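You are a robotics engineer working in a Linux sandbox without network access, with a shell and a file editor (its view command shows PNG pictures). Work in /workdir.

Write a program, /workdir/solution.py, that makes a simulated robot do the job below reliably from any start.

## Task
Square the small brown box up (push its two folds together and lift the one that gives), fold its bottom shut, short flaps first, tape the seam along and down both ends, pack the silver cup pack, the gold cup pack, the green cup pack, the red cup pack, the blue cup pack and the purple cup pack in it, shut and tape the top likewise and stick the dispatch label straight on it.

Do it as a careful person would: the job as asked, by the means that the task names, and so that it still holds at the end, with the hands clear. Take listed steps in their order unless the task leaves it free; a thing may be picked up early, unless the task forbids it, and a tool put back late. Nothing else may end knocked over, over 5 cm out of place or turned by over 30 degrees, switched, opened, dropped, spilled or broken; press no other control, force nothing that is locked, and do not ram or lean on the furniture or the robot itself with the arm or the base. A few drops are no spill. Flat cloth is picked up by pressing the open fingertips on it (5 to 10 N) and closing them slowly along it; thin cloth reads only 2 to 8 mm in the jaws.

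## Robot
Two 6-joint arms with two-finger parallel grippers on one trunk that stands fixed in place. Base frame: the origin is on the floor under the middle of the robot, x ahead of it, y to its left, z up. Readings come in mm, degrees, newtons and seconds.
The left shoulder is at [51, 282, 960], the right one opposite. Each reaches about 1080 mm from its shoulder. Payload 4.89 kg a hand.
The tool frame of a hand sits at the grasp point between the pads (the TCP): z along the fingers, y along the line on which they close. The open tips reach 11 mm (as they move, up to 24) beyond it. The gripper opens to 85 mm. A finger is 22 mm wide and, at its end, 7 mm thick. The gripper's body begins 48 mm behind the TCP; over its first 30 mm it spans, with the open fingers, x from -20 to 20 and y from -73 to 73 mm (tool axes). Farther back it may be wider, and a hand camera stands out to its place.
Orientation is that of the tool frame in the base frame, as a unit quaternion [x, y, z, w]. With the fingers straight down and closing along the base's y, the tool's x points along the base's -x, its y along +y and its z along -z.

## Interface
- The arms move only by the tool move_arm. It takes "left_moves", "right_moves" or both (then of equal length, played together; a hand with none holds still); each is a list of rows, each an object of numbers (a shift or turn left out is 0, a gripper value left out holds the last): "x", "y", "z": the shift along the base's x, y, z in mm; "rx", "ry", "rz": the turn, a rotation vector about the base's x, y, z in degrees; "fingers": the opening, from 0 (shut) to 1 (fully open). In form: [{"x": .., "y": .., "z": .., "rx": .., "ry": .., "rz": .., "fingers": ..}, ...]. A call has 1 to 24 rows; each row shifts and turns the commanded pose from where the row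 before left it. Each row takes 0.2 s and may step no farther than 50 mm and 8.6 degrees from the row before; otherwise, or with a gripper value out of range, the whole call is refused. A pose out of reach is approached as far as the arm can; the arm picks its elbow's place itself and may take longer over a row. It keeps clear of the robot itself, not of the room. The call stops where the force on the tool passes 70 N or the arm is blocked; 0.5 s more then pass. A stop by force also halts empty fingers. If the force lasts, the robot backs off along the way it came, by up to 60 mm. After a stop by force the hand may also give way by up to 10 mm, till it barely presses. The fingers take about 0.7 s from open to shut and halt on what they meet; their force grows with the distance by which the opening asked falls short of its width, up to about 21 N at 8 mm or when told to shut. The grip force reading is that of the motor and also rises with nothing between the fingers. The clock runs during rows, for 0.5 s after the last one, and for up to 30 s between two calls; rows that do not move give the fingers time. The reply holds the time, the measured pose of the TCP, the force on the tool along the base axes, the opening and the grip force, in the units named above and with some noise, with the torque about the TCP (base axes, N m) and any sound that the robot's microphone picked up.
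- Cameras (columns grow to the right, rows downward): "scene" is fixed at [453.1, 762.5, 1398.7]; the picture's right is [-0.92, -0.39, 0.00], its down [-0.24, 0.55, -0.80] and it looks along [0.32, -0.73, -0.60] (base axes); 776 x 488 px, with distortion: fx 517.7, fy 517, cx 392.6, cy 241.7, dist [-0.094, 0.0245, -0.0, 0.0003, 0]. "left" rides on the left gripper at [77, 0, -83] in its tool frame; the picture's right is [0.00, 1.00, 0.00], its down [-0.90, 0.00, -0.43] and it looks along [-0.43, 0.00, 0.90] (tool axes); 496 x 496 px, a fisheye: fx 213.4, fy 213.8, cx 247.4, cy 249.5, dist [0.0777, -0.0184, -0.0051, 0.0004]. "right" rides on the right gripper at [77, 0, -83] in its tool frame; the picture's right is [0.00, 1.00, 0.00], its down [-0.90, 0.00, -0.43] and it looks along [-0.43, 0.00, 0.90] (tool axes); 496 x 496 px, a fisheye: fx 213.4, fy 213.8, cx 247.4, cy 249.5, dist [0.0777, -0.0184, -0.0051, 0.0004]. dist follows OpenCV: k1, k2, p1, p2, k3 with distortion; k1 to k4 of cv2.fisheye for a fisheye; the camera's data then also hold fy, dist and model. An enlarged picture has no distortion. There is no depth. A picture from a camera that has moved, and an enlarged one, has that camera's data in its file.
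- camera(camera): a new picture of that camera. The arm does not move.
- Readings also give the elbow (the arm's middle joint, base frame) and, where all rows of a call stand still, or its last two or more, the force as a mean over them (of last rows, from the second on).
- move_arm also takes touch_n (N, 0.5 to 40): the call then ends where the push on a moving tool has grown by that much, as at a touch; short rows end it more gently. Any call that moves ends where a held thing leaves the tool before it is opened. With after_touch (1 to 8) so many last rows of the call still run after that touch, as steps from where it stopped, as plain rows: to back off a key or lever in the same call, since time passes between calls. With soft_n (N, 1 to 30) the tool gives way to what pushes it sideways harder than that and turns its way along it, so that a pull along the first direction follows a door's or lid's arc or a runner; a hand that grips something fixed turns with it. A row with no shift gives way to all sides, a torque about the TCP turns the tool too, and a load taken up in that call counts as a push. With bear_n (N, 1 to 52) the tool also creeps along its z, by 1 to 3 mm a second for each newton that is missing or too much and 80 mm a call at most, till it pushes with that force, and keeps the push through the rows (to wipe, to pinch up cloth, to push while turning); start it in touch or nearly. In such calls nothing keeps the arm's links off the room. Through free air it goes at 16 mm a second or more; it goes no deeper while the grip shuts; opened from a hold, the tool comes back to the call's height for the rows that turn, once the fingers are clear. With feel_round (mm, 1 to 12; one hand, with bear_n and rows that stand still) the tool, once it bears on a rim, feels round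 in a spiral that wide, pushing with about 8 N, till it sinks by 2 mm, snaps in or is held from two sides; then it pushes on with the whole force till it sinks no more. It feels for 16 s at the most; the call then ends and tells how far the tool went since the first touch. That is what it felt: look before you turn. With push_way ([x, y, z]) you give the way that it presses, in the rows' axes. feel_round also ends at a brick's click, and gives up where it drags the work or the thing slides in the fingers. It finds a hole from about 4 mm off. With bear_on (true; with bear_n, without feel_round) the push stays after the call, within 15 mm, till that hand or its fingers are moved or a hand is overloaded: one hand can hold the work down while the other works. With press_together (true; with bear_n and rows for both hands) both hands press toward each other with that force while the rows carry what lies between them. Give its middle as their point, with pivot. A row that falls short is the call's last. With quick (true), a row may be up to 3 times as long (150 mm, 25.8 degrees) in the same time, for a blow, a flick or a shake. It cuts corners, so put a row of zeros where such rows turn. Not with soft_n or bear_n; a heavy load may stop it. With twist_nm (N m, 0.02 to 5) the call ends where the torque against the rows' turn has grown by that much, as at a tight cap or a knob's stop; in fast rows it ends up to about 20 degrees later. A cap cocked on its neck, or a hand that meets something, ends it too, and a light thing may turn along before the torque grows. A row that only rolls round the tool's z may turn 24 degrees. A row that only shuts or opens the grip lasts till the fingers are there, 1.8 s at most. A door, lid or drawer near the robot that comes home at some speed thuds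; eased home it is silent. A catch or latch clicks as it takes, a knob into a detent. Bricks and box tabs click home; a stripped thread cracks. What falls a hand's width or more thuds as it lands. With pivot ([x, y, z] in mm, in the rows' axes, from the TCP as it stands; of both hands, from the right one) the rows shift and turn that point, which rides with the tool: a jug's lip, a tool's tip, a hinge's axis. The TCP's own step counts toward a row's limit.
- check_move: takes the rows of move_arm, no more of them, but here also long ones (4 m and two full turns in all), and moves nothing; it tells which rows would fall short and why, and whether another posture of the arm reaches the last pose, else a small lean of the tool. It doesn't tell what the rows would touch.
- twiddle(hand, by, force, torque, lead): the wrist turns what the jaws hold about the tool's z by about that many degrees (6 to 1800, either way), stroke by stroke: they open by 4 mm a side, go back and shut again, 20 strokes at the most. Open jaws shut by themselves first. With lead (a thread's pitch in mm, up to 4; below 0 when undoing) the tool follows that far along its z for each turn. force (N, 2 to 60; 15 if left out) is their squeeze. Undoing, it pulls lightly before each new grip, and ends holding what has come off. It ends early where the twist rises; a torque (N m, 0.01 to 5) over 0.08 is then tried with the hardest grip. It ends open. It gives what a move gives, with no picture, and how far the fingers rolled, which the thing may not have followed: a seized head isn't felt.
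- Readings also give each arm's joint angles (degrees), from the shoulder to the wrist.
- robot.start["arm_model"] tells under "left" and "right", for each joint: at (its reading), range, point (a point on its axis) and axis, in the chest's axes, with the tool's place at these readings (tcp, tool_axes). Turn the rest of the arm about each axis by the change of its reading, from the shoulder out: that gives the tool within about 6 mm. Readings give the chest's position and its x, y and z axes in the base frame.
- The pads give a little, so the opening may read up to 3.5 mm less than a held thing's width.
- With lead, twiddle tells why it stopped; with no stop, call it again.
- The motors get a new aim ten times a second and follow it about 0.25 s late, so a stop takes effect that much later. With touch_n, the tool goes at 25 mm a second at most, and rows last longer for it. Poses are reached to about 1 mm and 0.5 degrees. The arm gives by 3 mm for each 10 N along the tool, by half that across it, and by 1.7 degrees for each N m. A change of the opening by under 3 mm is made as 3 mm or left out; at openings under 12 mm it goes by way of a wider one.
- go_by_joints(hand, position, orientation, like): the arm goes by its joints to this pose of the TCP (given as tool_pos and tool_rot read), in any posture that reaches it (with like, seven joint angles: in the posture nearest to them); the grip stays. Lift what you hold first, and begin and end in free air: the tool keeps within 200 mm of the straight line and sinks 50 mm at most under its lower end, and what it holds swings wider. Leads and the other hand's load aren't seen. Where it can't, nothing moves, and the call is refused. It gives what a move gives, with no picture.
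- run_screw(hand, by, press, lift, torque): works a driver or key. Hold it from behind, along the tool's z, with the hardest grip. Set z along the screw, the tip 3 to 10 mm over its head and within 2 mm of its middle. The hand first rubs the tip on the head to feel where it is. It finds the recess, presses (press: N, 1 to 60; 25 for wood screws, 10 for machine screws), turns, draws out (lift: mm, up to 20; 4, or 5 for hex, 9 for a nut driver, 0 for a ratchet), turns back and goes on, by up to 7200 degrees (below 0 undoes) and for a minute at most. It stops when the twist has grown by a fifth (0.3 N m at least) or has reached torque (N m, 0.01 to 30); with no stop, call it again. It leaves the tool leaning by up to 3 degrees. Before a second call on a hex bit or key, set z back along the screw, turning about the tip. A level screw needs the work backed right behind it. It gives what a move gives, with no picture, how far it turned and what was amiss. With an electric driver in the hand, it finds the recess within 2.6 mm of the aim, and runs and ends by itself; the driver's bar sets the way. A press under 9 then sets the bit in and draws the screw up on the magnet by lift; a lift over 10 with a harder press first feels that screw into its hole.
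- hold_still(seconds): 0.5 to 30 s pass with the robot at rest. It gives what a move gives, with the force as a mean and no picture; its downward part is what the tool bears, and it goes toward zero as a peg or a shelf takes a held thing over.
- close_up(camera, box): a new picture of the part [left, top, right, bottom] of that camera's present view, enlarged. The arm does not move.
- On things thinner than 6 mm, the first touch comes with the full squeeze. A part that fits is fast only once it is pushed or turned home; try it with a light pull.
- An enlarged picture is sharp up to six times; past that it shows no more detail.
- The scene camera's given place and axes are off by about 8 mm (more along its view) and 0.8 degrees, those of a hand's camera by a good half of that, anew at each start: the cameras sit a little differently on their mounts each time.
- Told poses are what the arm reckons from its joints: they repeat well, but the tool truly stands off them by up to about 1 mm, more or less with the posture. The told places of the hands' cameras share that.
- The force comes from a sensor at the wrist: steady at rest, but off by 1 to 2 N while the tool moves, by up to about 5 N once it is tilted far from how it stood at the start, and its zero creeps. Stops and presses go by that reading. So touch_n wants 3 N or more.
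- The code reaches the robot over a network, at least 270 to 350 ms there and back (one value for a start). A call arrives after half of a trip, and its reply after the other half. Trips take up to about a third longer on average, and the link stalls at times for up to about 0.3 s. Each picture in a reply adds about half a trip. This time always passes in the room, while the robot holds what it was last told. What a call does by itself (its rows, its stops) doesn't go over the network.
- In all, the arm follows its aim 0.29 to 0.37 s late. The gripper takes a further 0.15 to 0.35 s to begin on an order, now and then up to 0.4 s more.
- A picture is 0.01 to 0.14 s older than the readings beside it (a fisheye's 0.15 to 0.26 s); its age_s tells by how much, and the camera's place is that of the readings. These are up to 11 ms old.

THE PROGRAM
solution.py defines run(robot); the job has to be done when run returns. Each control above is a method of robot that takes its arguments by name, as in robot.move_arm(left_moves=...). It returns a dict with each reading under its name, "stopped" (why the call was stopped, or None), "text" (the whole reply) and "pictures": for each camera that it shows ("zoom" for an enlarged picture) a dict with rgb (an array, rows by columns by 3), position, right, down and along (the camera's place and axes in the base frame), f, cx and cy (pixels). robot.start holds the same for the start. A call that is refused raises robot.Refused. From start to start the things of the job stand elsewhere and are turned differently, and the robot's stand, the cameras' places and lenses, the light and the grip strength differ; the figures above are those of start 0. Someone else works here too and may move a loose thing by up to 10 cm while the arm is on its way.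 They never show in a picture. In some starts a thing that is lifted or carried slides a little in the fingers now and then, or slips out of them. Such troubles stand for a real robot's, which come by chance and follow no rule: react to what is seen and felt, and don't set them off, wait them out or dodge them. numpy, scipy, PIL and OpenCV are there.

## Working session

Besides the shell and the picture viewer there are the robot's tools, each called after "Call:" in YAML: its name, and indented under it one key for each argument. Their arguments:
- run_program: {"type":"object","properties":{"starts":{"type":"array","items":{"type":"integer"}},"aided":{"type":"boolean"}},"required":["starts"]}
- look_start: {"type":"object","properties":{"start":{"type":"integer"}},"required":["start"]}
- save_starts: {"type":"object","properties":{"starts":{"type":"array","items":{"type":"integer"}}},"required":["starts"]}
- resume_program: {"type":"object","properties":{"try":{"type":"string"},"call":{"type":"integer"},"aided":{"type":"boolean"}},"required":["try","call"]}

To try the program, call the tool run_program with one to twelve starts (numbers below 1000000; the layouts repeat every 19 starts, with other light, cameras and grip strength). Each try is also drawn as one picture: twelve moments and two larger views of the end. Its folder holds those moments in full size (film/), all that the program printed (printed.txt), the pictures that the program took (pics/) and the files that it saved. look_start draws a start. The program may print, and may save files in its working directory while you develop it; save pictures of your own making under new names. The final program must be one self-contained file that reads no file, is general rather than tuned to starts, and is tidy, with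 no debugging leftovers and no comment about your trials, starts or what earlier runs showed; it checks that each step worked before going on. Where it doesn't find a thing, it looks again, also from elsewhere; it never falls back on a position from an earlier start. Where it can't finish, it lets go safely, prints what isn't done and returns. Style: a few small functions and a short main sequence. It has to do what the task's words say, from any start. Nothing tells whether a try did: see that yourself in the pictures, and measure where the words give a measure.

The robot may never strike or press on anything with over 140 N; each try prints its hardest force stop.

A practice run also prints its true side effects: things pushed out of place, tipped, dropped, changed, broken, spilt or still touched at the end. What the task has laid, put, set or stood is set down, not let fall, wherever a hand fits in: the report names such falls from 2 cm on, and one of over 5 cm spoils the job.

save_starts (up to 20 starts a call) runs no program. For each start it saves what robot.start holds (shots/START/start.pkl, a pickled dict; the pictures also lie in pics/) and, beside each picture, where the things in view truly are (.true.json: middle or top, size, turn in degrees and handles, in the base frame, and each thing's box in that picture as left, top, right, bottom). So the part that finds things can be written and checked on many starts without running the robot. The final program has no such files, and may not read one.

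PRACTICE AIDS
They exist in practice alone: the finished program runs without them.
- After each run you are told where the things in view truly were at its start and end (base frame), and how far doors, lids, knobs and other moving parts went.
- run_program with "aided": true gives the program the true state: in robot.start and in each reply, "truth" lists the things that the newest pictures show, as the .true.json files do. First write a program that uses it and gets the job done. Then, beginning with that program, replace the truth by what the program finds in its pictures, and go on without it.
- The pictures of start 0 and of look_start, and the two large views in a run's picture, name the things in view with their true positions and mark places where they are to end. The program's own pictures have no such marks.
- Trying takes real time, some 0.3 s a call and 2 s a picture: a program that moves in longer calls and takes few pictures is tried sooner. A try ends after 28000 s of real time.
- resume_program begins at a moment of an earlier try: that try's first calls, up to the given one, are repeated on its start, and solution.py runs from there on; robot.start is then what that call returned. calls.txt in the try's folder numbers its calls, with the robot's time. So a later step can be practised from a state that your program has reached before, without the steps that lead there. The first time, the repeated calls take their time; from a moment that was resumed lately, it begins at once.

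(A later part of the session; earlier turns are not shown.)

Call:
run_program:
  starts: [77,78,79,80,81,82,83,84,85,86,87,88]

```text
start 77: the program ran to its end; ended at 1031 s after 478 calls; force stops 0; side effects: none; picture: runs/054_start77/film.png
truly, at the start (base frame, mm): silver cup pack middle [615.0, -101.0, 774.0], turned -43.0 degrees; small brown box inside top [720.0, 290.0, 833.0], turned -90.0 degrees; gold cup pack middle [734.0, -74.0, 774.0], turned -174.0 degrees; green cup pack middle [830.0, -95.0, 774.0], turned -81.0 degrees; red cup pack middle [652.0, -217.0, 774.0], turned -124.0 degrees; blue cup pack middle [813.0, -228.0, 774.0], turned 87.0 degrees; purple cup pack middle [910.0, -250.0, 774.0], turned -121.0 degrees; dispatch label middle [940.0, -130.0, 815.0], turned -90.0 degrees; small brown box left bottom flap middle [673.0, 330.0, 749.0], turned to 0.0 degrees (shut 90.0, open 0.0); small brown box front bottom flap middle [669.0, 290.0, 742.0], turned to 0.0 degrees (shut 90.0, open 0.0); small brown box left wall middle [765.0, 330.0, 749.0], turned to 2.0 degrees (shut 90.0, open 0.0); small brown box back bottom flap middle [669.0, 110.0, 752.0], turned to 0.0 degrees (shut 90.0, open 0.0); small brown box left top flap middle [857.0, 330.0, 749.0], turned to 0.0 degrees (shut 90.0, open 0.0); small brown box back wall middle [765.0, 110.0, 752.0], turned to 178.0 degrees (shut 90.0, open 0.0); small brown box right bottom flap middle [673.0, 70.0, 745.0], turned to -0.0 degrees (shut 90.0, open 0.0); small brown box front top flap middle [861.0, 290.0, 742.0], turned to 0.0 degrees (shut 90.0, open 0.0)
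truly, at the end (base frame, mm): small brown box middle [652.0, 220.0, 792.0], turned 38.0 degrees; dispatch label middle [683.0, 176.0, 845.0], turned -53.0 degrees; small brown box left top flap middle [639.0, 92.0, 839.0], turned to 89.9 degrees (shut 90.0, open 0.0); small brown box left wall middle [603.0, 65.0, 792.0], turned to 91.2 degrees (shut 90.0, open 0.0); small brown box front top flap middle [680.0, 184.0, 843.0], turned to 90.2 degrees (shut 90.0, open 0.0); small brown box back top flap middle [734.0, 108.0, 843.0], turned to 90.2 degrees (shut 90.0, open 0.0); small brown box right top flap middle [774.0, 200.0, 836.0], turned to 94.4 degrees (shut 90.0, open 0.0); small brown box back wall middle [762.0, 72.0, 792.0], turned to 88.8 degrees (shut 90.0, open 0.0); red tape gun middle [791.0, 538.0, 769.0], turned -10.0 degrees
truly, parts that move: small brown box left bottom flap turns from 90 (shut) to 0 (open) degrees: 0 at the start, -0.2 to 156.1 on the way, 89.8 at the end; small brown box front bottom flap turns from 90 (shut) to 0 (open) degrees: 0 at the start, 0 to 90.4 on the way, 90 at the end; small brown box left wall turns from 90 (shut) to 0 (open) degrees: 2 at the start, 2 to 135 on the way, 91.2 at the end; small brown box back bottom flap turns from 90 (shut) to 0 (open) degrees: 0 at the start, 0 to 90.4 on the way, 90 at the end; small brown box left top flap turns from 90 (shut) to 0 (open) degrees: 0 at the start, 0 to 104.2 on the way, 89.9 at the end; small brown box back wall turns from 90 (shut) to 0 (open) degrees: 178 at the start, 45 to 178 on the way, 88.8 at the end; small brown box right bottom flap turns from 90 (shut) to 0 (open) degrees: -0 at the start, -0.9 to 155.1 on the way, 89.8 at the end; small brown box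 front top flap turns from 90 (shut) to 0 (open) degrees: 0 at the start, -0.2 to 90.4 on the way, 90.2 at the end

start 78: the program ran to its end; ended at 1109 s after 505 calls; force stops 0; side effects: none; picture: runs/054_start78/film.png
truly, at the start (base frame, mm): small brown box middle [693.0, 362.0, 742.0], turned -85.0 degrees; silver cup pack middle [624.0, -11.0, 774.0], turned 15.0 degrees; small brown box inside top [649.0, 358.0, 833.0], turned -85.0 degrees; gold cup pack middle [708.0, -19.0, 774.0], turned -41.0 degrees; green cup pack middle [827.0, -28.0, 774.0], turned 57.0 degrees; red cup pack middle [611.0, -173.0, 774.0], turned 141.0 degrees; blue cup pack middle [721.0, -110.0, 774.0], turned 126.0 degrees; purple cup pack middle [811.0, -124.0, 774.0], turned -24.0 degrees; dispatch label middle [971.0, -72.0, 815.0], turned -70.0 degrees; small brown box back bottom flap middle [613.0, 174.0, 752.0], turned to 0.0 degrees (shut 90.0, open 0.0); small brown box right bottom flap middle [620.0, 135.0, 745.0], turned to -0.0 degrees (shut 90.0, open 0.0); small brown box front bottom flap middle [597.0, 353.0, 742.0], turned to 0.0 degrees (shut 90.0, open 0.0); small brown box back wall middle [709.0, 182.0, 752.0], turned to 178.0 degrees (shut 90.0, open 0.0); small brown box left bottom flap middle [598.0, 394.0, 749.0], turned to 0.0 degrees (shut 90.0, open 0.0); small brown box right wall middle [712.0, 142.0, 745.0], turned to 2.0 degrees (shut 90.0, open 0.0); small brown box left wall middle [690.0, 402.0, 749.0], turned to 2.0 degrees (shut 90.0, open 0.0)
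truly, at the end (base frame, mm): small brown box middle [655.0, 221.0, 792.0], turned 37.0 degrees; dispatch label middle [680.0, 174.0, 845.0], turned -54.0 degrees; small brown box left top flap middle [639.0, 94.0, 839.0], turned to 90.0 degrees (shut 90.0, open 0.0); small brown box left wall middle [602.0, 67.0, 792.0], turned to 91.2 degrees (shut 90.0, open 0.0); small brown box front top flap middle [682.0, 184.0, 843.0], turned to 90.2 degrees (shut 90.0, open 0.0); small brown box back top flap middle [734.0, 107.0, 843.0], turned to 90.2 degrees (shut 90.0, open 0.0); small brown box right top flap middle [777.0, 198.0, 835.0], turned to 94.8 degrees (shut 90.0, open 0.0); small brown box back wall middle [761.0, 71.0, 792.0], turned to 88.8 degrees (shut 90.0, open 0.0); small brown box right wall middle [814.0, 224.0, 792.0], turned to 91.2 degrees (shut 90.0, open 0.0)
truly, parts that move: small brown box back bottom flap turns from 90 (shut) to 0 (open) degrees: 0 at the start, 0 to 90.4 on the way, 90 at the end; small brown box right bottom flap turns from 90 (shut) to 0 (open) degrees: -0 at the start, -1.4 to 156.3 on the way, 89.8 at the end; small brown box front bottom flap turns from 90 (shut) to 0 (open) degrees: 0 at the start, 0 to 90.4 on the way, 90 at the end; small brown box back wall turns from 90 (shut) to 0 (open) degrees: 178 at the start, 45 to 178 on the way, 88.8 at the end; small brown box left bottom flap turns from 90 (shut) to 0 (open) degrees: 0 at the start, -0.6 to 155.4 on the way, 89.8 at the end; small brown box right wall turns from 90 (shut) to 0 (open) degrees: 2 at the start, 2 to 135 on the way, 91.2 at the end; small brown box left wall turns from 90 (shut) to 0 (open) degrees: 2 at the start, 2 to 135 on the way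, 91.2 at the end; small brown box left top flap turns from 90 (shut) to 0 (open) degrees: 0 at the start, 0 to 104.5 on the way, 90 at the end

start 79: the program ran to its end; ended at 1036 s after 483 calls; force stops 0; side effects: none; picture: runs/054_start79/film.png
truly, at the start (base frame, mm): small brown box middle [765.0, 290.0, 742.0], turned -90.0 degrees; silver cup pack middle [612.0, -75.0, 774.0], turned -142.0 degrees; small brown box inside top [720.0, 290.0, 833.0], turned -90.0 degrees; gold cup pack middle [745.0, -95.0, 774.0], turned -90.0 degrees; green cup pack middle [824.0, -76.0, 774.0], turned 84.0 degrees; red cup pack middle [670.0, -216.0, 774.0], turned -145.0 degrees; blue cup pack middle [913.0, -230.0, 774.0], turned -174.0 degrees; purple cup pack middle [777.0, -171.0, 774.0], turned -98.0 degrees; dispatch label middle [940.0, -130.0, 815.0], turned -90.0 degrees; small brown box front bottom flap middle [669.0, 290.0, 742.0], turned to 0.0 degrees (shut 90.0, open 0.0); small brown box back bottom flap middle [669.0, 110.0, 752.0], turned to 0.0 degrees (shut 90.0, open 0.0); small brown box left bottom flap middle [673.0, 330.0, 749.0], turned to 0.0 degrees (shut 90.0, open 0.0)
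truly, at the end (base frame, mm): small brown box middle [653.0, 221.0, 792.0], turned 37.0 degrees; dispatch label middle [684.0, 176.0, 845.0], turned -54.0 degrees; small brown box left top flap middle [639.0, 95.0, 839.0], turned to 89.9 degrees (shut 90.0, open 0.0); small brown box front top flap middle [681.0, 185.0, 843.0], turned to 90.2 degrees (shut 90.0, open 0.0); small brown box left wall middle [602.0, 68.0, 792.0], turned to 90.9 degrees (shut 90.0, open 0.0); small brown box back top flap middle [734.0, 109.0, 843.0], turned to 90.2 degrees (shut 90.0, open 0.0); small brown box right top flap middle [776.0, 200.0, 837.0], turned to 93.2 degrees (shut 90.0, open 0.0); small brown box back wall middle [762.0, 73.0, 792.0], turned to 89.1 degrees (shut 90.0, open 0.0); small brown box right wall middle [813.0, 227.0, 792.0], turned to 90.9 degrees (shut 90.0, open 0.0)
truly, parts that move: small brown box front bottom flap turns from 90 (shut) to 0 (open) degrees: 0 at the start, 0 to 90.5 on the way, 90 at the end; small brown box back bottom flap turns from 90 (shut) to 0 (open) degrees: 0 at the start, 0 to 90.4 on the way, 90 at the end; small brown box left bottom flap turns from 90 (shut) to 0 (open) degrees: 0 at the start, -1.1 to 156.6 on the way, 89.8 at the end; small brown box left wall turns from 90 (shut) to 0 (open) degrees: 2 at the start, 2 to 135 on the way, 90.9 at the end; small brown box left top flap turns from 90 (shut) to 0 (open) degrees: 0 at the start, 0 to 104.4 on the way, 89.9 at the end; small brown box back wall turns from 90 (shut) to 0 (open) degrees: 178 at the start, 45 to 178 on the way, 89.1 at the end; small brown box back top flap turns from 90 (shut) to 0 (open) degrees: 0 at the start, -0.5 to 90.3 on the way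, 90.2 at the end; small brown box front top flap turns from 90 (shut) to 0 (open) degrees: 0 at the start, -1.3 to 90.4 on the way, 90.2 at the end

start 80: the program ran to its end; ended at 1034 s after 486 calls; force stops 0; side effects: none; picture: runs/054_start80/film.png
truly, at the start (base frame, mm): small brown box middle [763.0, 316.0, 742.0], turned -95.0 degrees; silver cup pack middle [676.0, -17.0, 774.0], turned 63.0 degrees; small brown box inside top [718.0, 320.0, 833.0], turned -95.0 degrees; gold cup pack middle [778.0, -77.0, 774.0], turned 128.0 degrees; green cup pack middle [902.0, -61.0, 774.0], turned 72.0 degrees; red cup pack middle [680.0, -104.0, 774.0], turned -158.0 degrees; blue cup pack middle [709.0, -189.0, 774.0], turned 58.0 degrees; purple cup pack middle [873.0, -148.0, 774.0], turned -121.0 degrees; dispatch label middle [1044.0, -36.0, 815.0], turned -115.0 degrees; small brown box left bottom flap middle [674.0, 364.0, 749.0], turned to 0.0 degrees (shut 90.0, open 0.0); small brown box front bottom flap middle [667.0, 325.0, 742.0], turned to 0.0 degrees (shut 90.0, open 0.0); small brown box left wall middle [766.0, 356.0, 749.0], turned to 2.0 degrees (shut 90.0, open 0.0); small brown box back bottom flap middle [650.0, 145.0, 752.0], turned to 0.0 degrees (shut 90.0, open 0.0); small brown box back wall middle [746.0, 137.0, 752.0], turned to 178.0 degrees (shut 90.0, open 0.0); small brown box left top flap middle [858.0, 348.0, 749.0], turned to 0.0 degrees (shut 90.0, open 0.0); small brown box right bottom flap middle [651.0, 105.0, 745.0], turned to -0.0 degrees (shut 90.0, open 0.0)
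truly, at the end (base frame, mm): small brown box middle [652.0, 223.0, 792.0], turned 36.0 degrees; dispatch label middle [678.0, 176.0, 845.0], turned -54.0 degrees; small brown box left top flap middle [637.0, 98.0, 839.0], turned to 89.9 degrees (shut 90.0, open 0.0); small brown box front top flap middle [679.0, 186.0, 843.0], turned to 90.2 degrees (shut 90.0, open 0.0); small brown box left wall middle [600.0, 71.0, 792.0], turned to 89.5 degrees (shut 90.0, open 0.0); small brown box back top flap middle [735.0, 112.0, 843.0], turned to 90.2 degrees (shut 90.0, open 0.0); small brown box right top flap middle [777.0, 200.0, 838.0], turned to 92.0 degrees (shut 90.0, open 0.0); small brown box back wall middle [761.0, 75.0, 792.0], turned to 90.5 degrees (shut 90.0, open 0.0); small brown box right wall middle [813.0, 227.0, 792.0], turned to 89.5 degrees (shut 90.0, open 0.0)
truly, parts that move: small brown box left bottom flap turns from 90 (shut) to 0 (open) degrees: 0 at the start, -1.4 to 157 on the way, 89.8 at the end; small brown box front bottom flap turns from 90 (shut) to 0 (open) degrees: 0 at the start, 0 to 90.5 on the way, 90 at the end; small brown box left wall turns from 90 (shut) to 0 (open) degrees: 2 at the start, 2 to 135 on the way, 89.5 at the end; small brown box back bottom flap turns from 90 (shut) to 0 (open) degrees: 0 at the start, 0 to 90.4 on the way, 90 at the end; small brown box back wall turns from 90 (shut) to 0 (open) degrees: 178 at the start, 45 to 178 on the way, 90.5 at the end; small brown box left top flap turns from 90 (shut) to 0 (open) degrees: 0 at the start, 0 to 104.2 on the way, 89.9 at the end; small brown box right bottom flap turns from 90 (shut) to 0 (open) degrees: -0 at the start, -1.2 to 154.4 on the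 way, 89.7 at the end; small brown box back top flap turns from 90 (shut) to 0 (open) degrees: 0 at the start, 0 to 90.3 on the way, 90.2 at the end

start 81: the program ran to its end; ended at 1023 s after 481 calls; force stops 0; side effects: none; picture: runs/054_start81/film.png
truly, at the start (base frame, mm): small brown box middle [752.0, 251.0, 742.0], turned -90.0 degrees; silver cup pack middle [703.0, -103.0, 774.0], turned -166.0 degrees; small brown box inside top [707.0, 251.0, 833.0], turned -90.0 degrees; gold cup pack middle [838.0, -208.0, 774.0], turned 6.0 degrees; green cup pack middle [844.0, -101.0, 774.0], turned -126.0 degrees; red cup pack middle [675.0, -177.0, 774.0], turned -2.0 degrees; blue cup pack middle [740.0, -262.0, 774.0], turned -75.0 degrees; purple cup pack middle [838.0, -293.0, 774.0], turned -32.0 degrees; dispatch label middle [1008.0, -129.0, 815.0], turned -85.0 degrees; small brown box front bottom flap middle [655.0, 250.0, 742.0], turned to 0.0 degrees (shut 90.0, open 0.0); small brown box left bottom flap middle [659.0, 290.0, 749.0], turned to 0.0 degrees (shut 90.0, open 0.0); small brown box back bottom flap middle [657.0, 70.0, 752.0], turned to 0.0 degrees (shut 90.0, open 0.0); small brown box left wall middle [751.0, 291.0, 749.0], turned to 2.0 degrees (shut 90.0, open 0.0); small brown box back wall middle [753.0, 71.0, 752.0], turned to 178.0 degrees (shut 90.0, open 0.0); small brown box front top flap middle [848.0, 252.0, 742.0], turned to 0.0 degrees (shut 90.0, open 0.0); small brown box left top flap middle [844.0, 292.0, 749.0], turned to 0.0 degrees (shut 90.0, open 0.0)
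truly, at the end (base frame, mm): small brown box middle [654.0, 222.0, 792.0], turned 37.0 degrees; dispatch label middle [683.0, 178.0, 845.0], turned -53.0 degrees; small brown box left top flap middle [639.0, 95.0, 839.0], turned to 89.9 degrees (shut 90.0, open 0.0); small brown box front top flap middle [681.0, 185.0, 843.0], turned to 90.2 degrees (shut 90.0, open 0.0); small brown box left wall middle [602.0, 69.0, 792.0], turned to 90.7 degrees (shut 90.0, open 0.0); small brown box back top flap middle [734.0, 110.0, 843.0], turned to 90.2 degrees (shut 90.0, open 0.0); small brown box right top flap middle [776.0, 200.0, 837.0], turned to 92.8 degrees (shut 90.0, open 0.0); small brown box back wall middle [762.0, 73.0, 792.0], turned to 89.3 degrees (shut 90.0, open 0.0); red tape gun middle [764.0, 534.0, 769.0], turned -17.0 degrees
truly, parts that move: small brown box front bottom flap turns from 90 (shut) to 0 (open) degrees: 0 at the start, 0 to 90.4 on the way, 90 at the end; small brown box left bottom flap turns from 90 (shut) to 0 (open) degrees: 0 at the start, -1.4 to 155.1 on the way, 89.8 at the end; small brown box back bottom flap turns from 90 (shut) to 0 (open) degrees: 0 at the start, 0 to 90.4 on the way, 90 at the end; small brown box left wall turns from 90 (shut) to 0 (open) degrees: 2 at the start, 2 to 135 on the way, 90.7 at the end; small brown box back wall turns from 90 (shut) to 0 (open) degrees: 178 at the start, 45 to 178 on the way, 89.3 at the end; small brown box front top flap turns from 90 (shut) to 0 (open) degrees: 0 at the start, -0.6 to 90.4 on the way, 90.2 at the end; small brown box left top flap turns from 90 (shut) to 0 (open) degrees: 0 at the start, 0 to 104.4 on the way, 89.9 at the end; small brown box back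 top flap turns from 90 (shut) to 0 (open) degrees: 0 at the start, -0.3 to 90.3 on the way, 90.2 at the end

start 82: the program ran to its end; ended at 1081 s after 507 calls; force stops 0; side effects: none; picture: runs/054_start82/film.png
truly, at the start (base frame, mm): small brown box middle [765.0, 290.0, 742.0], turned -90.0 degrees; silver cup pack middle [679.0, -92.0, 774.0], turned -90.0 degrees; small brown box inside top [720.0, 290.0, 833.0], turned -90.0 degrees; gold cup pack middle [745.0, -95.0, 774.0], turned -90.0 degrees; green cup pack middle [854.0, -76.0, 774.0], turned -6.0 degrees; red cup pack middle [607.0, -210.0, 774.0], turned 135.0 degrees; blue cup pack middle [738.0, -208.0, 774.0], turned 12.0 degrees; purple cup pack middle [872.0, -250.0, 774.0], turned -6.0 degrees; dispatch label middle [940.0, -130.0, 815.0], turned -90.0 degrees; small brown box left bottom flap middle [673.0, 330.0, 749.0], turned to 0.0 degrees (shut 90.0, open 0.0); small brown box front bottom flap middle [669.0, 290.0, 742.0], turned to 0.0 degrees (shut 90.0, open 0.0); small brown box left wall middle [765.0, 330.0, 749.0], turned to 2.0 degrees (shut 90.0, open 0.0); small brown box back bottom flap middle [669.0, 110.0, 752.0], turned to 0.0 degrees (shut 90.0, open 0.0); small brown box left top flap middle [857.0, 330.0, 749.0], turned to 0.0 degrees (shut 90.0, open 0.0); small brown box back wall middle [765.0, 110.0, 752.0], turned to 178.0 degrees (shut 90.0, open 0.0); small brown box front top flap middle [861.0, 290.0, 742.0], turned to 0.0 degrees (shut 90.0, open 0.0)
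truly, at the end (base frame, mm): small brown box middle [651.0, 221.0, 792.0], turned 36.0 degrees; dispatch label middle [677.0, 173.0, 845.0], turned -54.0 degrees; small brown box left top flap middle [636.0, 96.0, 839.0], turned to 90.0 degrees (shut 90.0, open 0.0); small brown box front top flap middle [678.0, 184.0, 843.0], turned to 90.2 degrees (shut 90.0, open 0.0); small brown box left wall middle [600.0, 69.0, 792.0], turned to 89.3 degrees (shut 90.0, open 0.0); small brown box back top flap middle [734.0, 110.0, 843.0], turned to 90.2 degrees (shut 90.0, open 0.0); small brown box right top flap middle [776.0, 198.0, 836.0], turned to 93.9 degrees (shut 90.0, open 0.0); small brown box back wall middle [761.0, 74.0, 792.0], turned to 90.7 degrees (shut 90.0, open 0.0); red tape gun middle [785.0, 541.0, 769.0], turned -11.0 degrees; small brown box front bottom flap middle [678.0, 184.0, 742.0], turned to 90.0 degrees (shut 90.0, open 0.0)
truly, parts that move: small brown box left bottom flap turns from 90 (shut) to 0 (open) degrees: 0 at the start, -1.7 to 158 on the way, 89.8 at the end; small brown box front bottom flap turns from 90 (shut) to 0 (open) degrees: 0 at the start, 0 to 90.5 on the way, 90 at the end; small brown box left wall turns from 90 (shut) to 0 (open) degrees: 2 at the start, 2 to 135 on the way, 89.3 at the end; small brown box back bottom flap turns from 90 (shut) to 0 (open) degrees: 0 at the start, 0 to 90.4 on the way, 90 at the end; small brown box left top flap turns from 90 (shut) to 0 (open) degrees: 0 at the start, 0 to 104.8 on the way, 90 at the end; small brown box back wall turns from 90 (shut) to 0 (open) degrees: 178 at the start, 45 to 178 on the way, 90.7 at the end; small brown box front top flap turns from 90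 (shut) to 0 (open) degrees: 0 at the start, 0 to 90.5 on the way, 90.2 at the end; small brown box right bottom flap turns from 90 (shut) to 0 (open) degrees: -0 at the start, -0.3 to 155.3 on the way, 89.8 at the end

start 83: the program ran to its end; ended at 1029 s after 485 calls; force stops 0; side effects: none; picture: runs/054_start83/film.png
truly, at the start (base frame, mm): small brown box middle [765.0, 290.0, 742.0], turned -90.0 degrees; silver cup pack middle [660.0, -95.0, 774.0], turned -99.0 degrees; small brown box inside top [720.0, 290.0, 833.0], turned -90.0 degrees; gold cup pack middle [747.0, -85.0, 774.0], turned 149.0 degrees; green cup pack middle [865.0, -61.0, 774.0], turned -81.0 degrees; red cup pack middle [624.0, -207.0, 774.0], turned 36.0 degrees; blue cup pack middle [744.0, -206.0, 774.0], turned -19.0 degrees; purple cup pack middle [825.0, -215.0, 774.0], turned -81.0 degrees; dispatch label middle [940.0, -130.0, 815.0], turned -90.0 degrees; small brown box back bottom flap middle [669.0, 110.0, 752.0], turned to 0.0 degrees (shut 90.0, open 0.0); small brown box front bottom flap middle [669.0, 290.0, 742.0], turned to 0.0 degrees (shut 90.0, open 0.0); small brown box left bottom flap middle [673.0, 330.0, 749.0], turned to 0.0 degrees (shut 90.0, open 0.0); small brown box right bottom flap middle [673.0, 70.0, 745.0], turned to -0.0 degrees (shut 90.0, open 0.0); small brown box back wall middle [765.0, 110.0, 752.0], turned to 178.0 degrees (shut 90.0, open 0.0); small brown box left wall middle [765.0, 330.0, 749.0], turned to 2.0 degrees (shut 90.0, open 0.0)
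truly, at the end (base frame, mm): small brown box middle [654.0, 221.0, 792.0], turned 36.0 degrees; dispatch label middle [680.0, 175.0, 845.0], turned -54.0 degrees; small brown box left top flap middle [639.0, 97.0, 839.0], turned to 89.9 degrees (shut 90.0, open 0.0); small brown box front top flap middle [681.0, 184.0, 843.0], turned to 90.2 degrees (shut 90.0, open 0.0); small brown box left wall middle [603.0, 69.0, 792.0], turned to 89.6 degrees (shut 90.0, open 0.0); small brown box back top flap middle [737.0, 111.0, 843.0], turned to 90.2 degrees (shut 90.0, open 0.0); small brown box right top flap middle [779.0, 198.0, 837.0], turned to 92.4 degrees (shut 90.0, open 0.0); small brown box back wall middle [764.0, 74.0, 792.0], turned to 90.4 degrees (shut 90.0, open 0.0); small brown box right wall middle [815.0, 226.0, 792.0], turned to 89.6 degrees (shut 90.0, open 0.0); red tape gun middle [788.0, 542.0, 769.0], turned -9.0 degrees
truly, parts that move: small brown box back bottom flap turns from 90 (shut) to 0 (open) degrees: 0 at the start, 0 to 90.5 on the way, 90 at the end; small brown box front bottom flap turns from 90 (shut) to 0 (open) degrees: 0 at the start, 0 to 90.5 on the way, 90 at the end; small brown box left bottom flap turns from 90 (shut) to 0 (open) degrees: 0 at the start, -2 to 156.7 on the way, 89.8 at the end; small brown box right bottom flap turns from 90 (shut) to 0 (open) degrees: -0 at the start, -0.1 to 156.5 on the way, 89.8 at the end; small brown box back wall turns from 90 (shut) to 0 (open) degrees: 178 at the start, 45 to 178 on the way, 90.4 at the end; small brown box left wall turns from 90 (shut) to 0 (open) degrees: 2 at the start, 2 to 135 on the way, 89.6 at the end; small brown box left top flap turns from 90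 (shut) to 0 (open) degrees: 0 at the start, 0 to 104.2 on the way, 89.9 at the end; small brown box back top flap turns from 90 (shut) to 0 (open) degrees: 0 at the start, -1.1 to 90.3 on the way, 90.2 at the end

start 84: the program ran to its end; ended at 1035 s after 484 calls; force stops 0; side effects: none; picture: runs/054_start84/film.png
truly, at the start (base frame, mm): small brown box middle [800.0, 281.0, 742.0], turned -105.0 degrees; silver cup pack middle [717.0, -67.0, 774.0], turned 119.0 degrees; small brown box inside top [757.0, 293.0, 833.0], turned -105.0 degrees; gold cup pack middle [763.0, -253.0, 774.0], turned -83.0 degrees; green cup pack middle [822.0, -76.0, 774.0], turned -58.0 degrees; red cup pack middle [641.0, -173.0, 774.0], turned 134.0 degrees; blue cup pack middle [780.0, -174.0, 774.0], turned -89.0 degrees; purple cup pack middle [883.0, -223.0, 774.0], turned -179.0 degrees; dispatch label middle [992.0, -115.0, 815.0], turned -65.0 degrees; small brown box back bottom flap middle [660.0, 134.0, 752.0], turned to 0.0 degrees (shut 90.0, open 0.0); small brown box front bottom flap middle [708.0, 307.0, 742.0], turned to 0.0 degrees (shut 90.0, open 0.0); small brown box left bottom flap middle [722.0, 345.0, 749.0], turned to 0.0 degrees (shut 90.0, open 0.0); small brown box back wall middle [752.0, 108.0, 752.0], turned to 178.0 degrees (shut 90.0, open 0.0); small brown box left wall middle [811.0, 320.0, 749.0], turned to 2.0 degrees (shut 90.0, open 0.0); small brown box back top flap middle [845.0, 82.0, 752.0], turned to 0.0 degrees (shut 90.0, open 0.0)
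truly, at the end (base frame, mm): small brown box middle [656.0, 221.0, 792.0], turned 37.0 degrees; dispatch label middle [682.0, 174.0, 845.0], turned -53.0 degrees; small brown box left top flap middle [641.0, 93.0, 839.0], turned to 89.9 degrees (shut 90.0, open 0.0); small brown box front top flap middle [683.0, 184.0, 843.0], turned to 90.2 degrees (shut 90.0, open 0.0); small brown box left wall middle [604.0, 67.0, 792.0], turned to 91.3 degrees (shut 90.0, open 0.0); small brown box back top flap middle [736.0, 108.0, 843.0], turned to 90.2 degrees (shut 90.0, open 0.0); small brown box right top flap middle [778.0, 199.0, 836.0], turned to 94.3 degrees (shut 90.0, open 0.0); small brown box back wall middle [763.0, 72.0, 792.0], turned to 88.7 degrees (shut 90.0, open 0.0); red tape gun middle [759.0, 533.0, 769.0], turned -8.0 degrees; small brown box right wall middle [815.0, 225.0, 792.0], turned to 91.3 degrees (shut 90.0, open 0.0)
truly, parts that move: small brown box back bottom flap turns from 90 (shut) to 0 (open) degrees: 0 at the start, 0 to 90.4 on the way, 90 at the end; small brown box front bottom flap turns from 90 (shut) to 0 (open) degrees: 0 at the start, 0 to 90.4 on the way, 90 at the end; small brown box left bottom flap turns from 90 (shut) to 0 (open) degrees: 0 at the start, -1.3 to 157.2 on the way, 89.7 at the end; small brown box back wall turns from 90 (shut) to 0 (open) degrees: 178 at the start, 45 to 178 on the way, 88.7 at the end; small brown box left wall turns from 90 (shut) to 0 (open) degrees: 2 at the start, 2 to 135 on the way, 91.3 at the end; small brown box back top flap turns from 90 (shut) to 0 (open) degrees: 0 at the start, -0.1 to 90.3 on the way, 90.2 at the end; small brown box right bottom flap turns from 90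 (shut) to 0 (open) degrees: -0 at the start, -0.8 to 153.8 on the way, 89.8 at the end; small brown box right wall turns from 90 (shut) to 0 (open) degrees: 2 at the start, 2 to 135 on the way, 91.3 at the end

start 85: the program ran to its end; ended at 1020 s after 484 calls; force stops 0; side effects: none; picture: runs/054_start85/film.png
truly, at the start (base frame, mm): small brown box middle [771.0, 325.0, 742.0], turned -97.0 degrees; silver cup pack middle [704.0, -60.0, 774.0], turned -145.0 degrees; small brown box inside top [727.0, 330.0, 833.0], turned -97.0 degrees; gold cup pack middle [789.0, -72.0, 774.0], turned -81.0 degrees; green cup pack middle [907.0, -69.0, 774.0], turned -82.0 degrees; red cup pack middle [712.0, -161.0, 774.0], turned -114.0 degrees; blue cup pack middle [815.0, -154.0, 774.0], turned 159.0 degrees; purple cup pack middle [895.0, -155.0, 774.0], turned 9.0 degrees; dispatch label middle [1019.0, -60.0, 815.0], turned -81.0 degrees; small brown box back bottom flap middle [654.0, 158.0, 752.0], turned to 0.0 degrees (shut 90.0, open 0.0); small brown box front bottom flap middle [675.0, 336.0, 742.0], turned to 0.0 degrees (shut 90.0, open 0.0); small brown box left bottom flap middle [684.0, 376.0, 749.0], turned to 0.0 degrees (shut 90.0, open 0.0); small brown box right bottom flap middle [653.0, 118.0, 745.0], turned to -0.0 degrees (shut 90.0, open 0.0); small brown box back wall middle [750.0, 147.0, 752.0], turned to 178.0 degrees (shut 90.0, open 0.0); small brown box left wall middle [776.0, 365.0, 749.0], turned to 2.0 degrees (shut 90.0, open 0.0); small brown box back top flap middle [846.0, 135.0, 752.0], turned to 0.0 degrees (shut 90.0, open 0.0)
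truly, at the end (base frame, mm): small brown box middle [659.0, 222.0, 792.0], turned 37.0 degrees; dispatch label middle [685.0, 176.0, 845.0], turned -53.0 degrees; small brown box left top flap middle [645.0, 94.0, 839.0], turned to 89.9 degrees (shut 90.0, open 0.0); small brown box front top flap middle [687.0, 186.0, 843.0], turned to 90.2 degrees (shut 90.0, open 0.0); small brown box left wall middle [608.0, 67.0, 792.0], turned to 91.8 degrees (shut 90.0, open 0.0); small brown box back top flap middle [738.0, 109.0, 843.0], turned to 90.2 degrees (shut 90.0, open 0.0); small brown box right top flap middle [780.0, 201.0, 837.0], turned to 92.5 degrees (shut 90.0, open 0.0); small brown box back wall middle [766.0, 72.0, 792.0], turned to 88.2 degrees (shut 90.0, open 0.0); small brown box right wall middle [818.0, 227.0, 792.0], turned to 91.8 degrees (shut 90.0, open 0.0)
truly, parts that move: small brown box back bottom flap turns from 90 (shut) to 0 (open) degrees: 0 at the start, 0 to 90.4 on the way, 90 at the end; small brown box front bottom flap turns from 90 (shut) to 0 (open) degrees: 0 at the start, 0 to 90.4 on the way, 90 at the end; small brown box left bottom flap turns from 90 (shut) to 0 (open) degrees: 0 at the start, -1.6 to 155.7 on the way, 89.8 at the end; small brown box right bottom flap turns from 90 (shut) to 0 (open) degrees: -0 at the start, -0.5 to 156.1 on the way, 89.8 at the end; small brown box back wall turns from 90 (shut) to 0 (open) degrees: 178 at the start, 45 to 178 on the way, 88.2 at the end; small brown box left wall turns from 90 (shut) to 0 (open) degrees: 2 at the start, 2 to 135 on the way, 91.8 at the end; small brown box back top flap turns from 90 (shut) to 0 (open) degrees: 0 at the start, -0.1 to 90.3 on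 the way, 90.2 at the end; small brown box left top flap turns from 90 (shut) to 0 (open) degrees: 0 at the start, 0 to 104.2 on the way, 89.9 at the end

start 86: the program ran to its end; ended at 1022 s after 481 calls; force stops 0; side effects: none; picture: runs/054_start86/film.png
truly, at the start (base frame, mm): small brown box middle [811.0, 244.0, 742.0], turned -106.0 degrees; silver cup pack middle [671.0, -139.0, 774.0], turned -7.0 degrees; small brown box inside top [768.0, 256.0, 833.0], turned -106.0 degrees; gold cup pack middle [897.0, -177.0, 774.0], turned -128.0 degrees; green cup pack middle [674.0, -264.0, 774.0], turned -154.0 degrees; red cup pack middle [906.0, -275.0, 774.0], turned -102.0 degrees; blue cup pack middle [803.0, -262.0, 774.0], turned -86.0 degrees; purple cup pack middle [769.0, -183.0, 774.0], turned 3.0 degrees; dispatch label middle [1019.0, -190.0, 815.0], turned -77.0 degrees; small brown box back bottom flap middle [668.0, 98.0, 752.0], turned to 0.0 degrees (shut 90.0, open 0.0); small brown box front bottom flap middle [718.0, 270.0, 742.0], turned to 0.0 degrees (shut 90.0, open 0.0); small brown box right bottom flap middle [661.0, 58.0, 745.0], turned to -0.0 degrees (shut 90.0, open 0.0); small brown box left bottom flap middle [733.0, 308.0, 749.0], turned to 0.0 degrees (shut 90.0, open 0.0); small brown box right wall middle [749.0, 32.0, 745.0], turned to 2.0 degrees (shut 90.0, open 0.0)
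truly, at the end (base frame, mm): small brown box middle [654.0, 223.0, 792.0], turned 36.0 degrees; dispatch label middle [679.0, 177.0, 845.0], turned -54.0 degrees; small brown box left top flap middle [639.0, 98.0, 839.0], turned to 89.9 degrees (shut 90.0, open 0.0); small brown box front top flap middle [681.0, 186.0, 843.0], turned to 90.2 degrees (shut 90.0, open 0.0); small brown box left wall middle [602.0, 71.0, 792.0], turned to 89.7 degrees (shut 90.0, open 0.0); small brown box back top flap middle [736.0, 112.0, 843.0], turned to 90.2 degrees (shut 90.0, open 0.0); small brown box right top flap middle [778.0, 199.0, 837.0], turned to 92.8 degrees (shut 90.0, open 0.0); small brown box back wall middle [763.0, 75.0, 792.0], turned to 90.3 degrees (shut 90.0, open 0.0); small brown box right wall middle [815.0, 226.0, 792.0], turned to 89.7 degrees (shut 90.0, open 0.0); red tape gun middle [819.0, 520.0, 769.0], turned -5.0 degrees
truly, parts that move: small brown box back bottom flap turns from 90 (shut) to 0 (open) degrees: 0 at the start, 0 to 90.4 on the way, 90 at the end; small brown box front bottom flap turns from 90 (shut) to 0 (open) degrees: 0 at the start, 0 to 90.4 on the way, 90 at the end; small brown box right bottom flap turns from 90 (shut) to 0 (open) degrees: -0 at the start, -0.3 to 156.1 on the way, 89.7 at the end; small brown box left bottom flap turns from 90 (shut) to 0 (open) degrees: 0 at the start, -1.3 to 154.9 on the way, 89.8 at the end; small brown box right wall turns from 90 (shut) to 0 (open) degrees: 2 at the start, 2 to 135 on the way, 89.7 at the end; small brown box back wall turns from 90 (shut) to 0 (open) degrees: 178 at the start, 45 to 178 on the way, 90.3 at the end; small brown box back top flap turns from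 90 (shut) to 0 (open) degrees: 0 at the start, 0 to 90.3 on the way, 90.2 at the end; small brown box left wall turns from 90 (shut) to 0 (open) degrees: 2 at the start, 2 to 135 on the way, 89.7 at the end

start 87: the program ran to its end; ended at 1045 s after 479 calls; force stops 0; side effects: none; picture: runs/054_start87/film.png
truly, at the start (base frame, mm): small brown box middle [728.0, 224.0, 742.0], turned -85.0 degrees; silver cup pack middle [700.0, -181.0, 774.0], turned -50.0 degrees; small brown box inside top [684.0, 220.0, 833.0], turned -85.0 degrees; gold cup pack middle [794.0, -181.0, 774.0], turned -104.0 degrees; green cup pack middle [787.0, -273.0, 774.0], turned -151.0 degrees; red cup pack middle [695.0, -271.0, 774.0], turned 6.0 degrees; blue cup pack middle [876.0, -214.0, 774.0], turned -175.0 degrees; purple cup pack middle [886.0, -288.0, 774.0], turned -176.0 degrees; dispatch label middle [1004.0, -177.0, 815.0], turned -69.0 degrees; small brown box left bottom flap middle [632.0, 256.0, 749.0], turned to 0.0 degrees (shut 90.0, open 0.0); small brown box front bottom flap middle [632.0, 216.0, 742.0], turned to 0.0 degrees (shut 90.0, open 0.0); small brown box right bottom flap middle [656.0, -3.0, 745.0], turned to -0.0 degrees (shut 90.0, open 0.0); small brown box back bottom flap middle [648.0, 37.0, 752.0], turned to 0.0 degrees (shut 90.0, open 0.0); small brown box left wall middle [724.0, 264.0, 749.0], turned to 2.0 degrees (shut 90.0, open 0.0); small brown box back wall middle [744.0, 45.0, 752.0], turned to 178.0 degrees (shut 90.0, open 0.0); small brown box left top flap middle [816.0, 273.0, 749.0], turned to 0.0 degrees (shut 90.0, open 0.0)
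truly, at the end (base frame, mm): small brown box middle [656.0, 225.0, 792.0], turned 36.0 degrees; dispatch label middle [685.0, 177.0, 845.0], turned -53.0 degrees; small brown box left top flap middle [641.0, 99.0, 839.0], turned to 89.9 degrees (shut 90.0, open 0.0); small brown box front top flap middle [683.0, 188.0, 843.0], turned to 90.2 degrees (shut 90.0, open 0.0); small brown box left wall middle [605.0, 72.0, 792.0], turned to 90.0 degrees (shut 90.0, open 0.0); small brown box back top flap middle [738.0, 113.0, 843.0], turned to 90.2 degrees (shut 90.0, open 0.0); small brown box right top flap middle [780.0, 202.0, 837.0], turned to 92.2 degrees (shut 90.0, open 0.0); small brown box back wall middle [765.0, 77.0, 792.0], turned to 90.0 degrees (shut 90.0, open 0.0); small brown box right wall middle [817.0, 229.0, 792.0], turned to 90.0 degrees (shut 90.0, open 0.0); red tape gun middle [858.0, 522.0, 769.0], turned -26.0 degrees
truly, parts that move: small brown box left bottom flap turns from 90 (shut) to 0 (open) degrees: 0 at the start, -3.4 to 154.7 on the way, 89.8 at the end; small brown box front bottom flap turns from 90 (shut) to 0 (open) degrees: 0 at the start, 0 to 90.5 on the way, 90 at the end; small brown box right bottom flap turns from 90 (shut) to 0 (open) degrees: -0 at the start, -0.8 to 156.9 on the way, 89.9 at the end; small brown box back bottom flap turns from 90 (shut) to 0 (open) degrees: 0 at the start, 0 to 90.5 on the way, 90 at the end; small brown box left wall turns from 90 (shut) to 0 (open) degrees: 2 at the start, 2 to 135 on the way, 90 at the end; small brown box back wall turns from 90 (shut) to 0 (open) degrees: 178 at the start, 45 to 178 on the way, 90 at the end; small brown box left top flap turns from 90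 (shut) to 0 (open) degrees: 0 at the start, 0 to 104.2 on the way, 89.9 at the end; small brown box back top flap turns from 90 (shut) to 0 (open) degrees: 0 at the start, -1.2 to 90.3 on the way, 90.2 at the end

start 88: the program ran to its end; ended at 373 s after 176 calls; force stops 0; side effects: none; picture: runs/054_start88/film.png
truly, at the start (base frame, mm): silver cup pack middle [670.0, -156.0, 774.0], turned -97.0 degrees; small brown box inside top [720.0, 229.0, 833.0], turned -68.0 degrees; gold cup pack middle [761.0, -145.0, 774.0], turned -101.0 degrees; green cup pack middle [864.0, -121.0, 774.0], turned 147.0 degrees; red cup pack middle [691.0, -241.0, 774.0], turned 31.0 degrees; blue cup pack middle [778.0, -228.0, 774.0], turned -166.0 degrees; purple cup pack middle [888.0, -278.0, 774.0], turned -91.0 degrees; dispatch label middle [1037.0, -180.0, 815.0], turned -62.0 degrees; small brown box left bottom flap middle [661.0, 249.0, 749.0], turned to 0.0 degrees (shut 90.0, open 0.0); small brown box front bottom flap middle [672.0, 210.0, 742.0], turned to 0.0 degrees (shut 90.0, open 0.0); small brown box left wall middle [747.0, 283.0, 749.0], turned to 2.0 degrees (shut 90.0, open 0.0); small brown box back bottom flap middle [738.0, 43.0, 752.0], turned to 0.0 degrees (shut 90.0, open 0.0); small brown box left top flap middle [833.0, 317.0, 749.0], turned to 0.0 degrees (shut 90.0, open 0.0); small brown box right bottom flap middle [757.0, 7.0, 745.0], turned to -0.0 degrees (shut 90.0, open 0.0); small brown box front top flap middle [851.0, 281.0, 742.0], turned to 0.0 degrees (shut 90.0, open 0.0); small brown box back wall middle [828.0, 78.0, 752.0], turned to 178.0 degrees (shut 90.0, open 0.0)
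truly, at the end (base frame, mm): small brown box middle [652.0, 217.0, 881.0], turned -138.0 degrees; silver cup pack middle [670.0, -156.0, 774.0], turned -97.0 degrees; small brown box inside top [713.0, 149.0, 926.0], turned -138.0 degrees; gold cup pack middle [761.0, -145.0, 774.0], turned -101.0 degrees; green cup pack middle [864.0, -121.0, 774.0], turned 147.0 degrees; red cup pack middle [691.0, -241.0, 774.0], turned 31.0 degrees; blue cup pack middle [778.0, -228.0, 774.0], turned -166.0 degrees; purple cup pack middle [888.0, -278.0, 774.0], turned -91.0 degrees; dispatch label middle [1037.0, -180.0, 815.0], turned -62.0 degrees; small brown box right bottom flap middle [648.0, 89.0, 926.0], turned to 92.7 degrees (shut 90.0, open 0.0); small brown box front bottom flap middle [677.0, 190.0, 959.0], turned to 53.6 degrees (shut 90.0, open 0.0); small brown box right wall middle [613.0, 59.0, 881.0], turned to 88.3 degrees (shut 90.0, open 0.0); small brown box back bottom flap middle [746.0, 104.0, 959.0], turned to 53.6 degrees (shut 90.0, open 0.0); small brown box left bottom flap middle [775.0, 205.0, 926.0], turned to 92.4 degrees (shut 90.0, open 0.0); small brown box back wall middle [771.0, 77.0, 881.0], turned to 91.7 degrees (shut 90.0, open 0.0); small brown box left wall middle [810.0, 234.0, 881.0], turned to 88.3 degrees (shut 90.0, open 0.0)
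truly, parts that move: small brown box left bottom flap turns from 90 (shut) to 0 (open) degrees: 0 at the start, -1.5 to 154.2 on the way, 92.4 at the end; small brown box front bottom flap turns from 90 (shut) to 0 (open) degrees: 0 at the start, 0 to 90.4 on the way, 53.6 at the end; small brown box left wall turns from 90 (shut) to 0 (open) degrees: 2 at the start, 2 to 135 on the way, 88.3 at the end; small brown box back bottom flap turns from 90 (shut) to 0 (open) degrees: 0 at the start, 0 to 90.4 on the way, 53.6 at the end; small brown box left top flap turns from 90 (shut) to 0 (open) degrees: 0 at the start, 0 to 0 on the way, 0 at the end; small brown box right bottom flap turns from 90 (shut) to 0 (open) degrees: -0 at the start, -0.2 to 154.8 on the way, 92.7 at the end; small brown box front top flap turns from 90 (shut) to 0 (open) degrees: 0 at the start, 0 to 0.7 on the way, 0.7 at the end; small brown box back wall turns from 90 (shut) to 0 (open) degrees: 178 at the start, 45 to 178 on the way, 91.7 at the end
Stopped, because the tape gun is not to be gripped. Not done: tape the bottom, turn the box over, pack the cup packs, fold the top shut, tape the top, stick the label on.
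```

```bash
cd /workdir; cp solution.py dev/old/solution_054.py; ls runs/054_start88 runs/054_start88/pics | head -80; tail -45 runs/054_start88/calls.txt | cut -c1-200
```

```text
runs/054_start88:
calls.txt
film
film.png
pics
printed.txt
solution.py

runs/054_start88/pics:
000_left.json
000_left.png
000_right.json
000_right.png
000_scene.json
000_scene.png
005_right.json
005_right.png
009_right.json
009_right.png
013_right.json
013_right.png
018_left.json
018_left.png
022_left.json
022_left.png
026_left.json
026_left.png
031_left.json
031_left.png
035_right.json
035_right.png
039_right.json
039_right.png
042_right.json
042_right.png
046_right.json
046_right.png
051_left.json
051_left.png
055_left.json
055_left.png
056_right.json
056_right.png
068_left.json
068_left.png
087_left.json
087_left.png
088_right.json
088_right.png
091_right.json
091_right.png
095_right.json
095_right.png
098_right.json
098_right.png
118_left.json
118_left.png
119_right.json
119_right.png
131_left.json
131_left.png
132_right.json
132_right.png
154_left.json
154_left.png
157_left.json
157_left.png
160_left.json
160_left.png
165_left.json
165_left.png
172_left.json
172_left.png
184_left.json
184_left.png
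187_left.json
187_left.png
192_left.json
192_left.png
195_left.json
132 284.6 s hold_still
133 284.9 s camera
134 290.3 s move_arm
135 293.0 s move_arm
136 297.4 s move_arm
137 301.5 s move_arm
138 302.8 s hold_still
139 303.1 s camera
140 304.9 s move_arm
141 306.4 s move_arm
142 311.0 s move_arm
143 315.5 s move_arm
144 320.7 s move_arm
145 324.9 s move_arm
146 327.0 s move_arm
147 328.5 s move_arm
148 330.7 s move_arm
149 332.0 s hold_still
150 332.3 s camera
151 335.1 s move_arm
152 336.4 s hold_still
153 336.7 s camera
154 338.5 s move_arm
155 340.6 s move_arm
156 341.9 s hold_still
157 342.2 s camera
158 345.9 s move_arm
159 347.2 s hold_still
160 347.5 s camera
161 349.2 s move_arm
162 351.4 s move_arm
163 352.7 s hold_still
164 353.0 s camera
165 355.8 s move_arm
166 357.1 s hold_still
167 357.4 s camera
168 359.2 s move_arm
169 361.4 s move_arm
170 362.7 s hold_still
171 363.0 s camera
172 365.8 s move_arm
173 367.1 s hold_still
174 367.4 s camera
175 369.2 s move_arm
176 373.1 s move_arm
```

View /workdir/runs/054_start88/film.png

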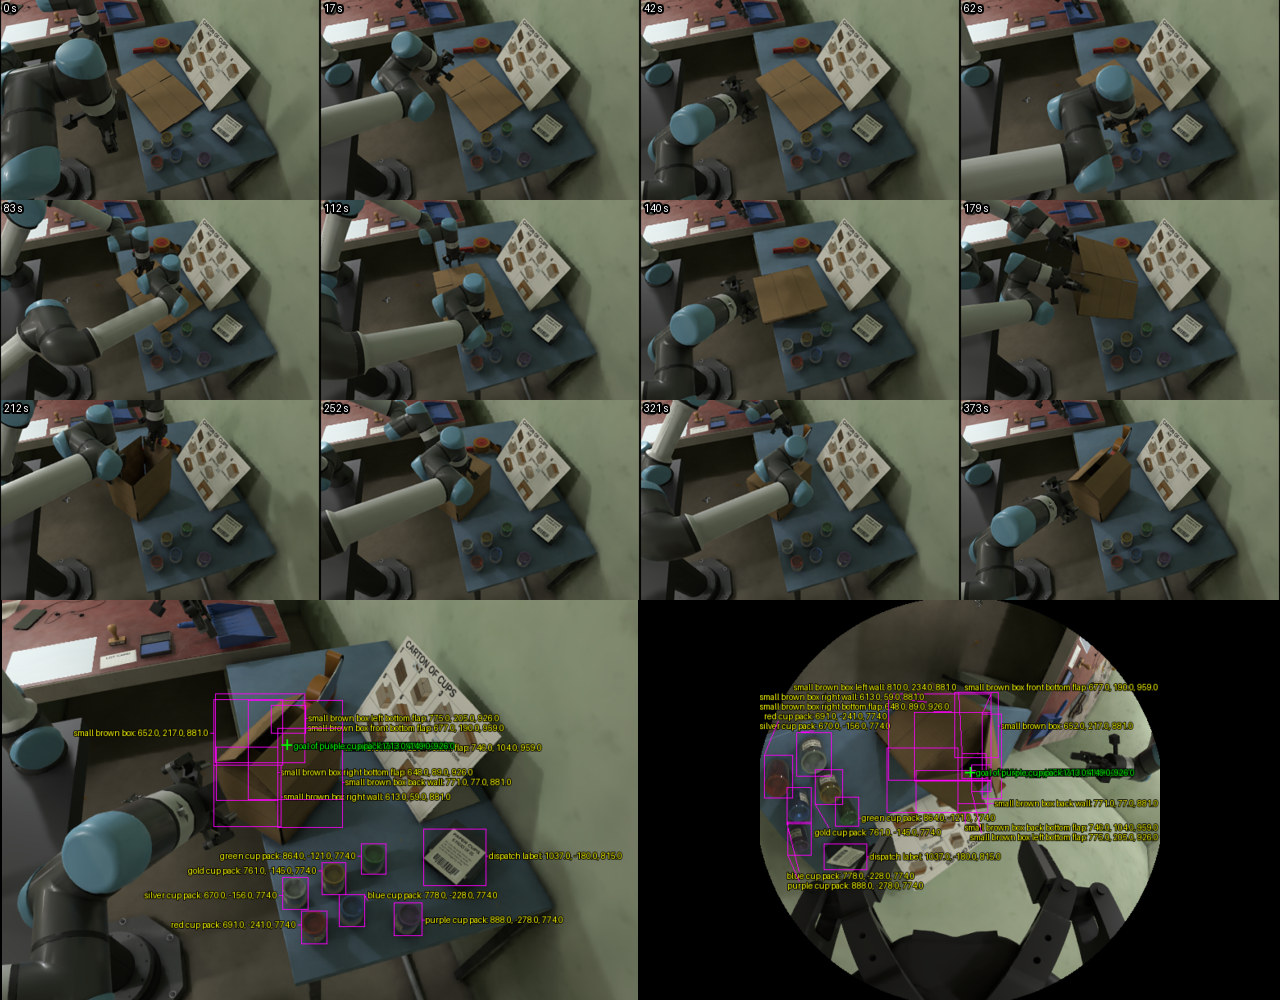

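```bash
cd /workdir/dev; cat mont.py pic.py; ls ../runs/054_start88/pics/*_left.png | tr '\n' ' '; ls ../runs/054_start88/film; python3 mont.py 4 390 ../runs/054_start88/pics/{031,154,157,160,165,172,184,187}_left.png
```

```text
#!/usr/bin/env python3
import sys,glob
from PIL import Image,ImageDraw
# mont.py cols width files...
cols=int(sys.argv[1]); w=int(sys.argv[2]); fs=sys.argv[3:]
ims=[Image.open(f).convert('RGB') for f in fs]
ims=[i.resize((w,int(i.height*w/i.width)),Image.LANCZOS) for i in ims]
rows=[ims[i:i+cols] for i in range(0,len(ims),cols)]
H=sum(max(i.height for i in r) for r in rows)
W=Image.new('RGB',(w*cols,H)); y=0;k=0
for r in rows:
    for j,i in enumerate(r):
        ImageDraw.Draw(i).text((3,3),fs[k].split('/')[-1][:-4],fill=(255,255,0)); k+=1
        W.paste(i,(j*w,y))
    y+=max(i.height for i in r)
W.save('/tmp/m.png')
#!/usr/bin/env python3
"""pic.py RUN call... -> paths of the pictures of these calls"""
import sys,glob,os
def pics(run):
    d=glob.glob(f'/workdir/runs/{run}*')[0]
    calls=[int(l.split()[0]) for l in open(d+'/calls.txt') if l.split()[-1] in('camera','close_up')]
    fs=sorted((f for f in glob.glob(d+'/pics/*.png') if not os.path.basename(f).startswith('000')),key=lambda f:int(os.path.basename(f).split('_')[0]))
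    return dict(zip(calls[-len(fs):],fs))
if __name__=='__main__':
    P=pics(sys.argv[1]); print(*([P[int(c)] for c in sys.argv[2:]] or [f'{k}:{os.path.basename(v)}' for k,v in P.items()]))
../runs/054_start88/pics/000_left.png ../runs/054_start88/pics/018_left.png ../runs/054_start88/pics/022_left.png ../runs/054_start88/pics/026_left.png ../runs/054_start88/pics/031_left.png ../runs/054_start88/pics/051_left.png ../runs/054_start88/pics/055_left.png ../runs/054_start88/pics/068_left.png ../runs/054_start88/pics/087_left.png ../runs/054_start88/pics/118_left.png ../runs/054_start88/pics/131_left.png ../runs/054_start88/pics/154_left.png ../runs/054_start88/pics/157_left.png ../runs/054_start88/pics/160_left.png ../runs/054_start88/pics/165_left.png ../runs/054_start88/pics/172_left.png ../runs/054_start88/pics/184_left.png ../runs/054_start88/pics/187_left.png ../runs/054_start88/pics/192_left.png ../runs/054_start88/pics/195_left.png ../runs/054_start88/pics/199_left.png ../runs/054_start88/pics/203_left.png ../runs/054_start88/pics/207_left.png ../runs/054_start88/pics/210_left.png 00_0s.png
01_17s.png
02_42s.png
03_62s.png
04_83s.png
05_112s.png
06_140s.png
07_179s.png
08_212s.png
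09_252s.png
10_321s.png
11_373s.png
```

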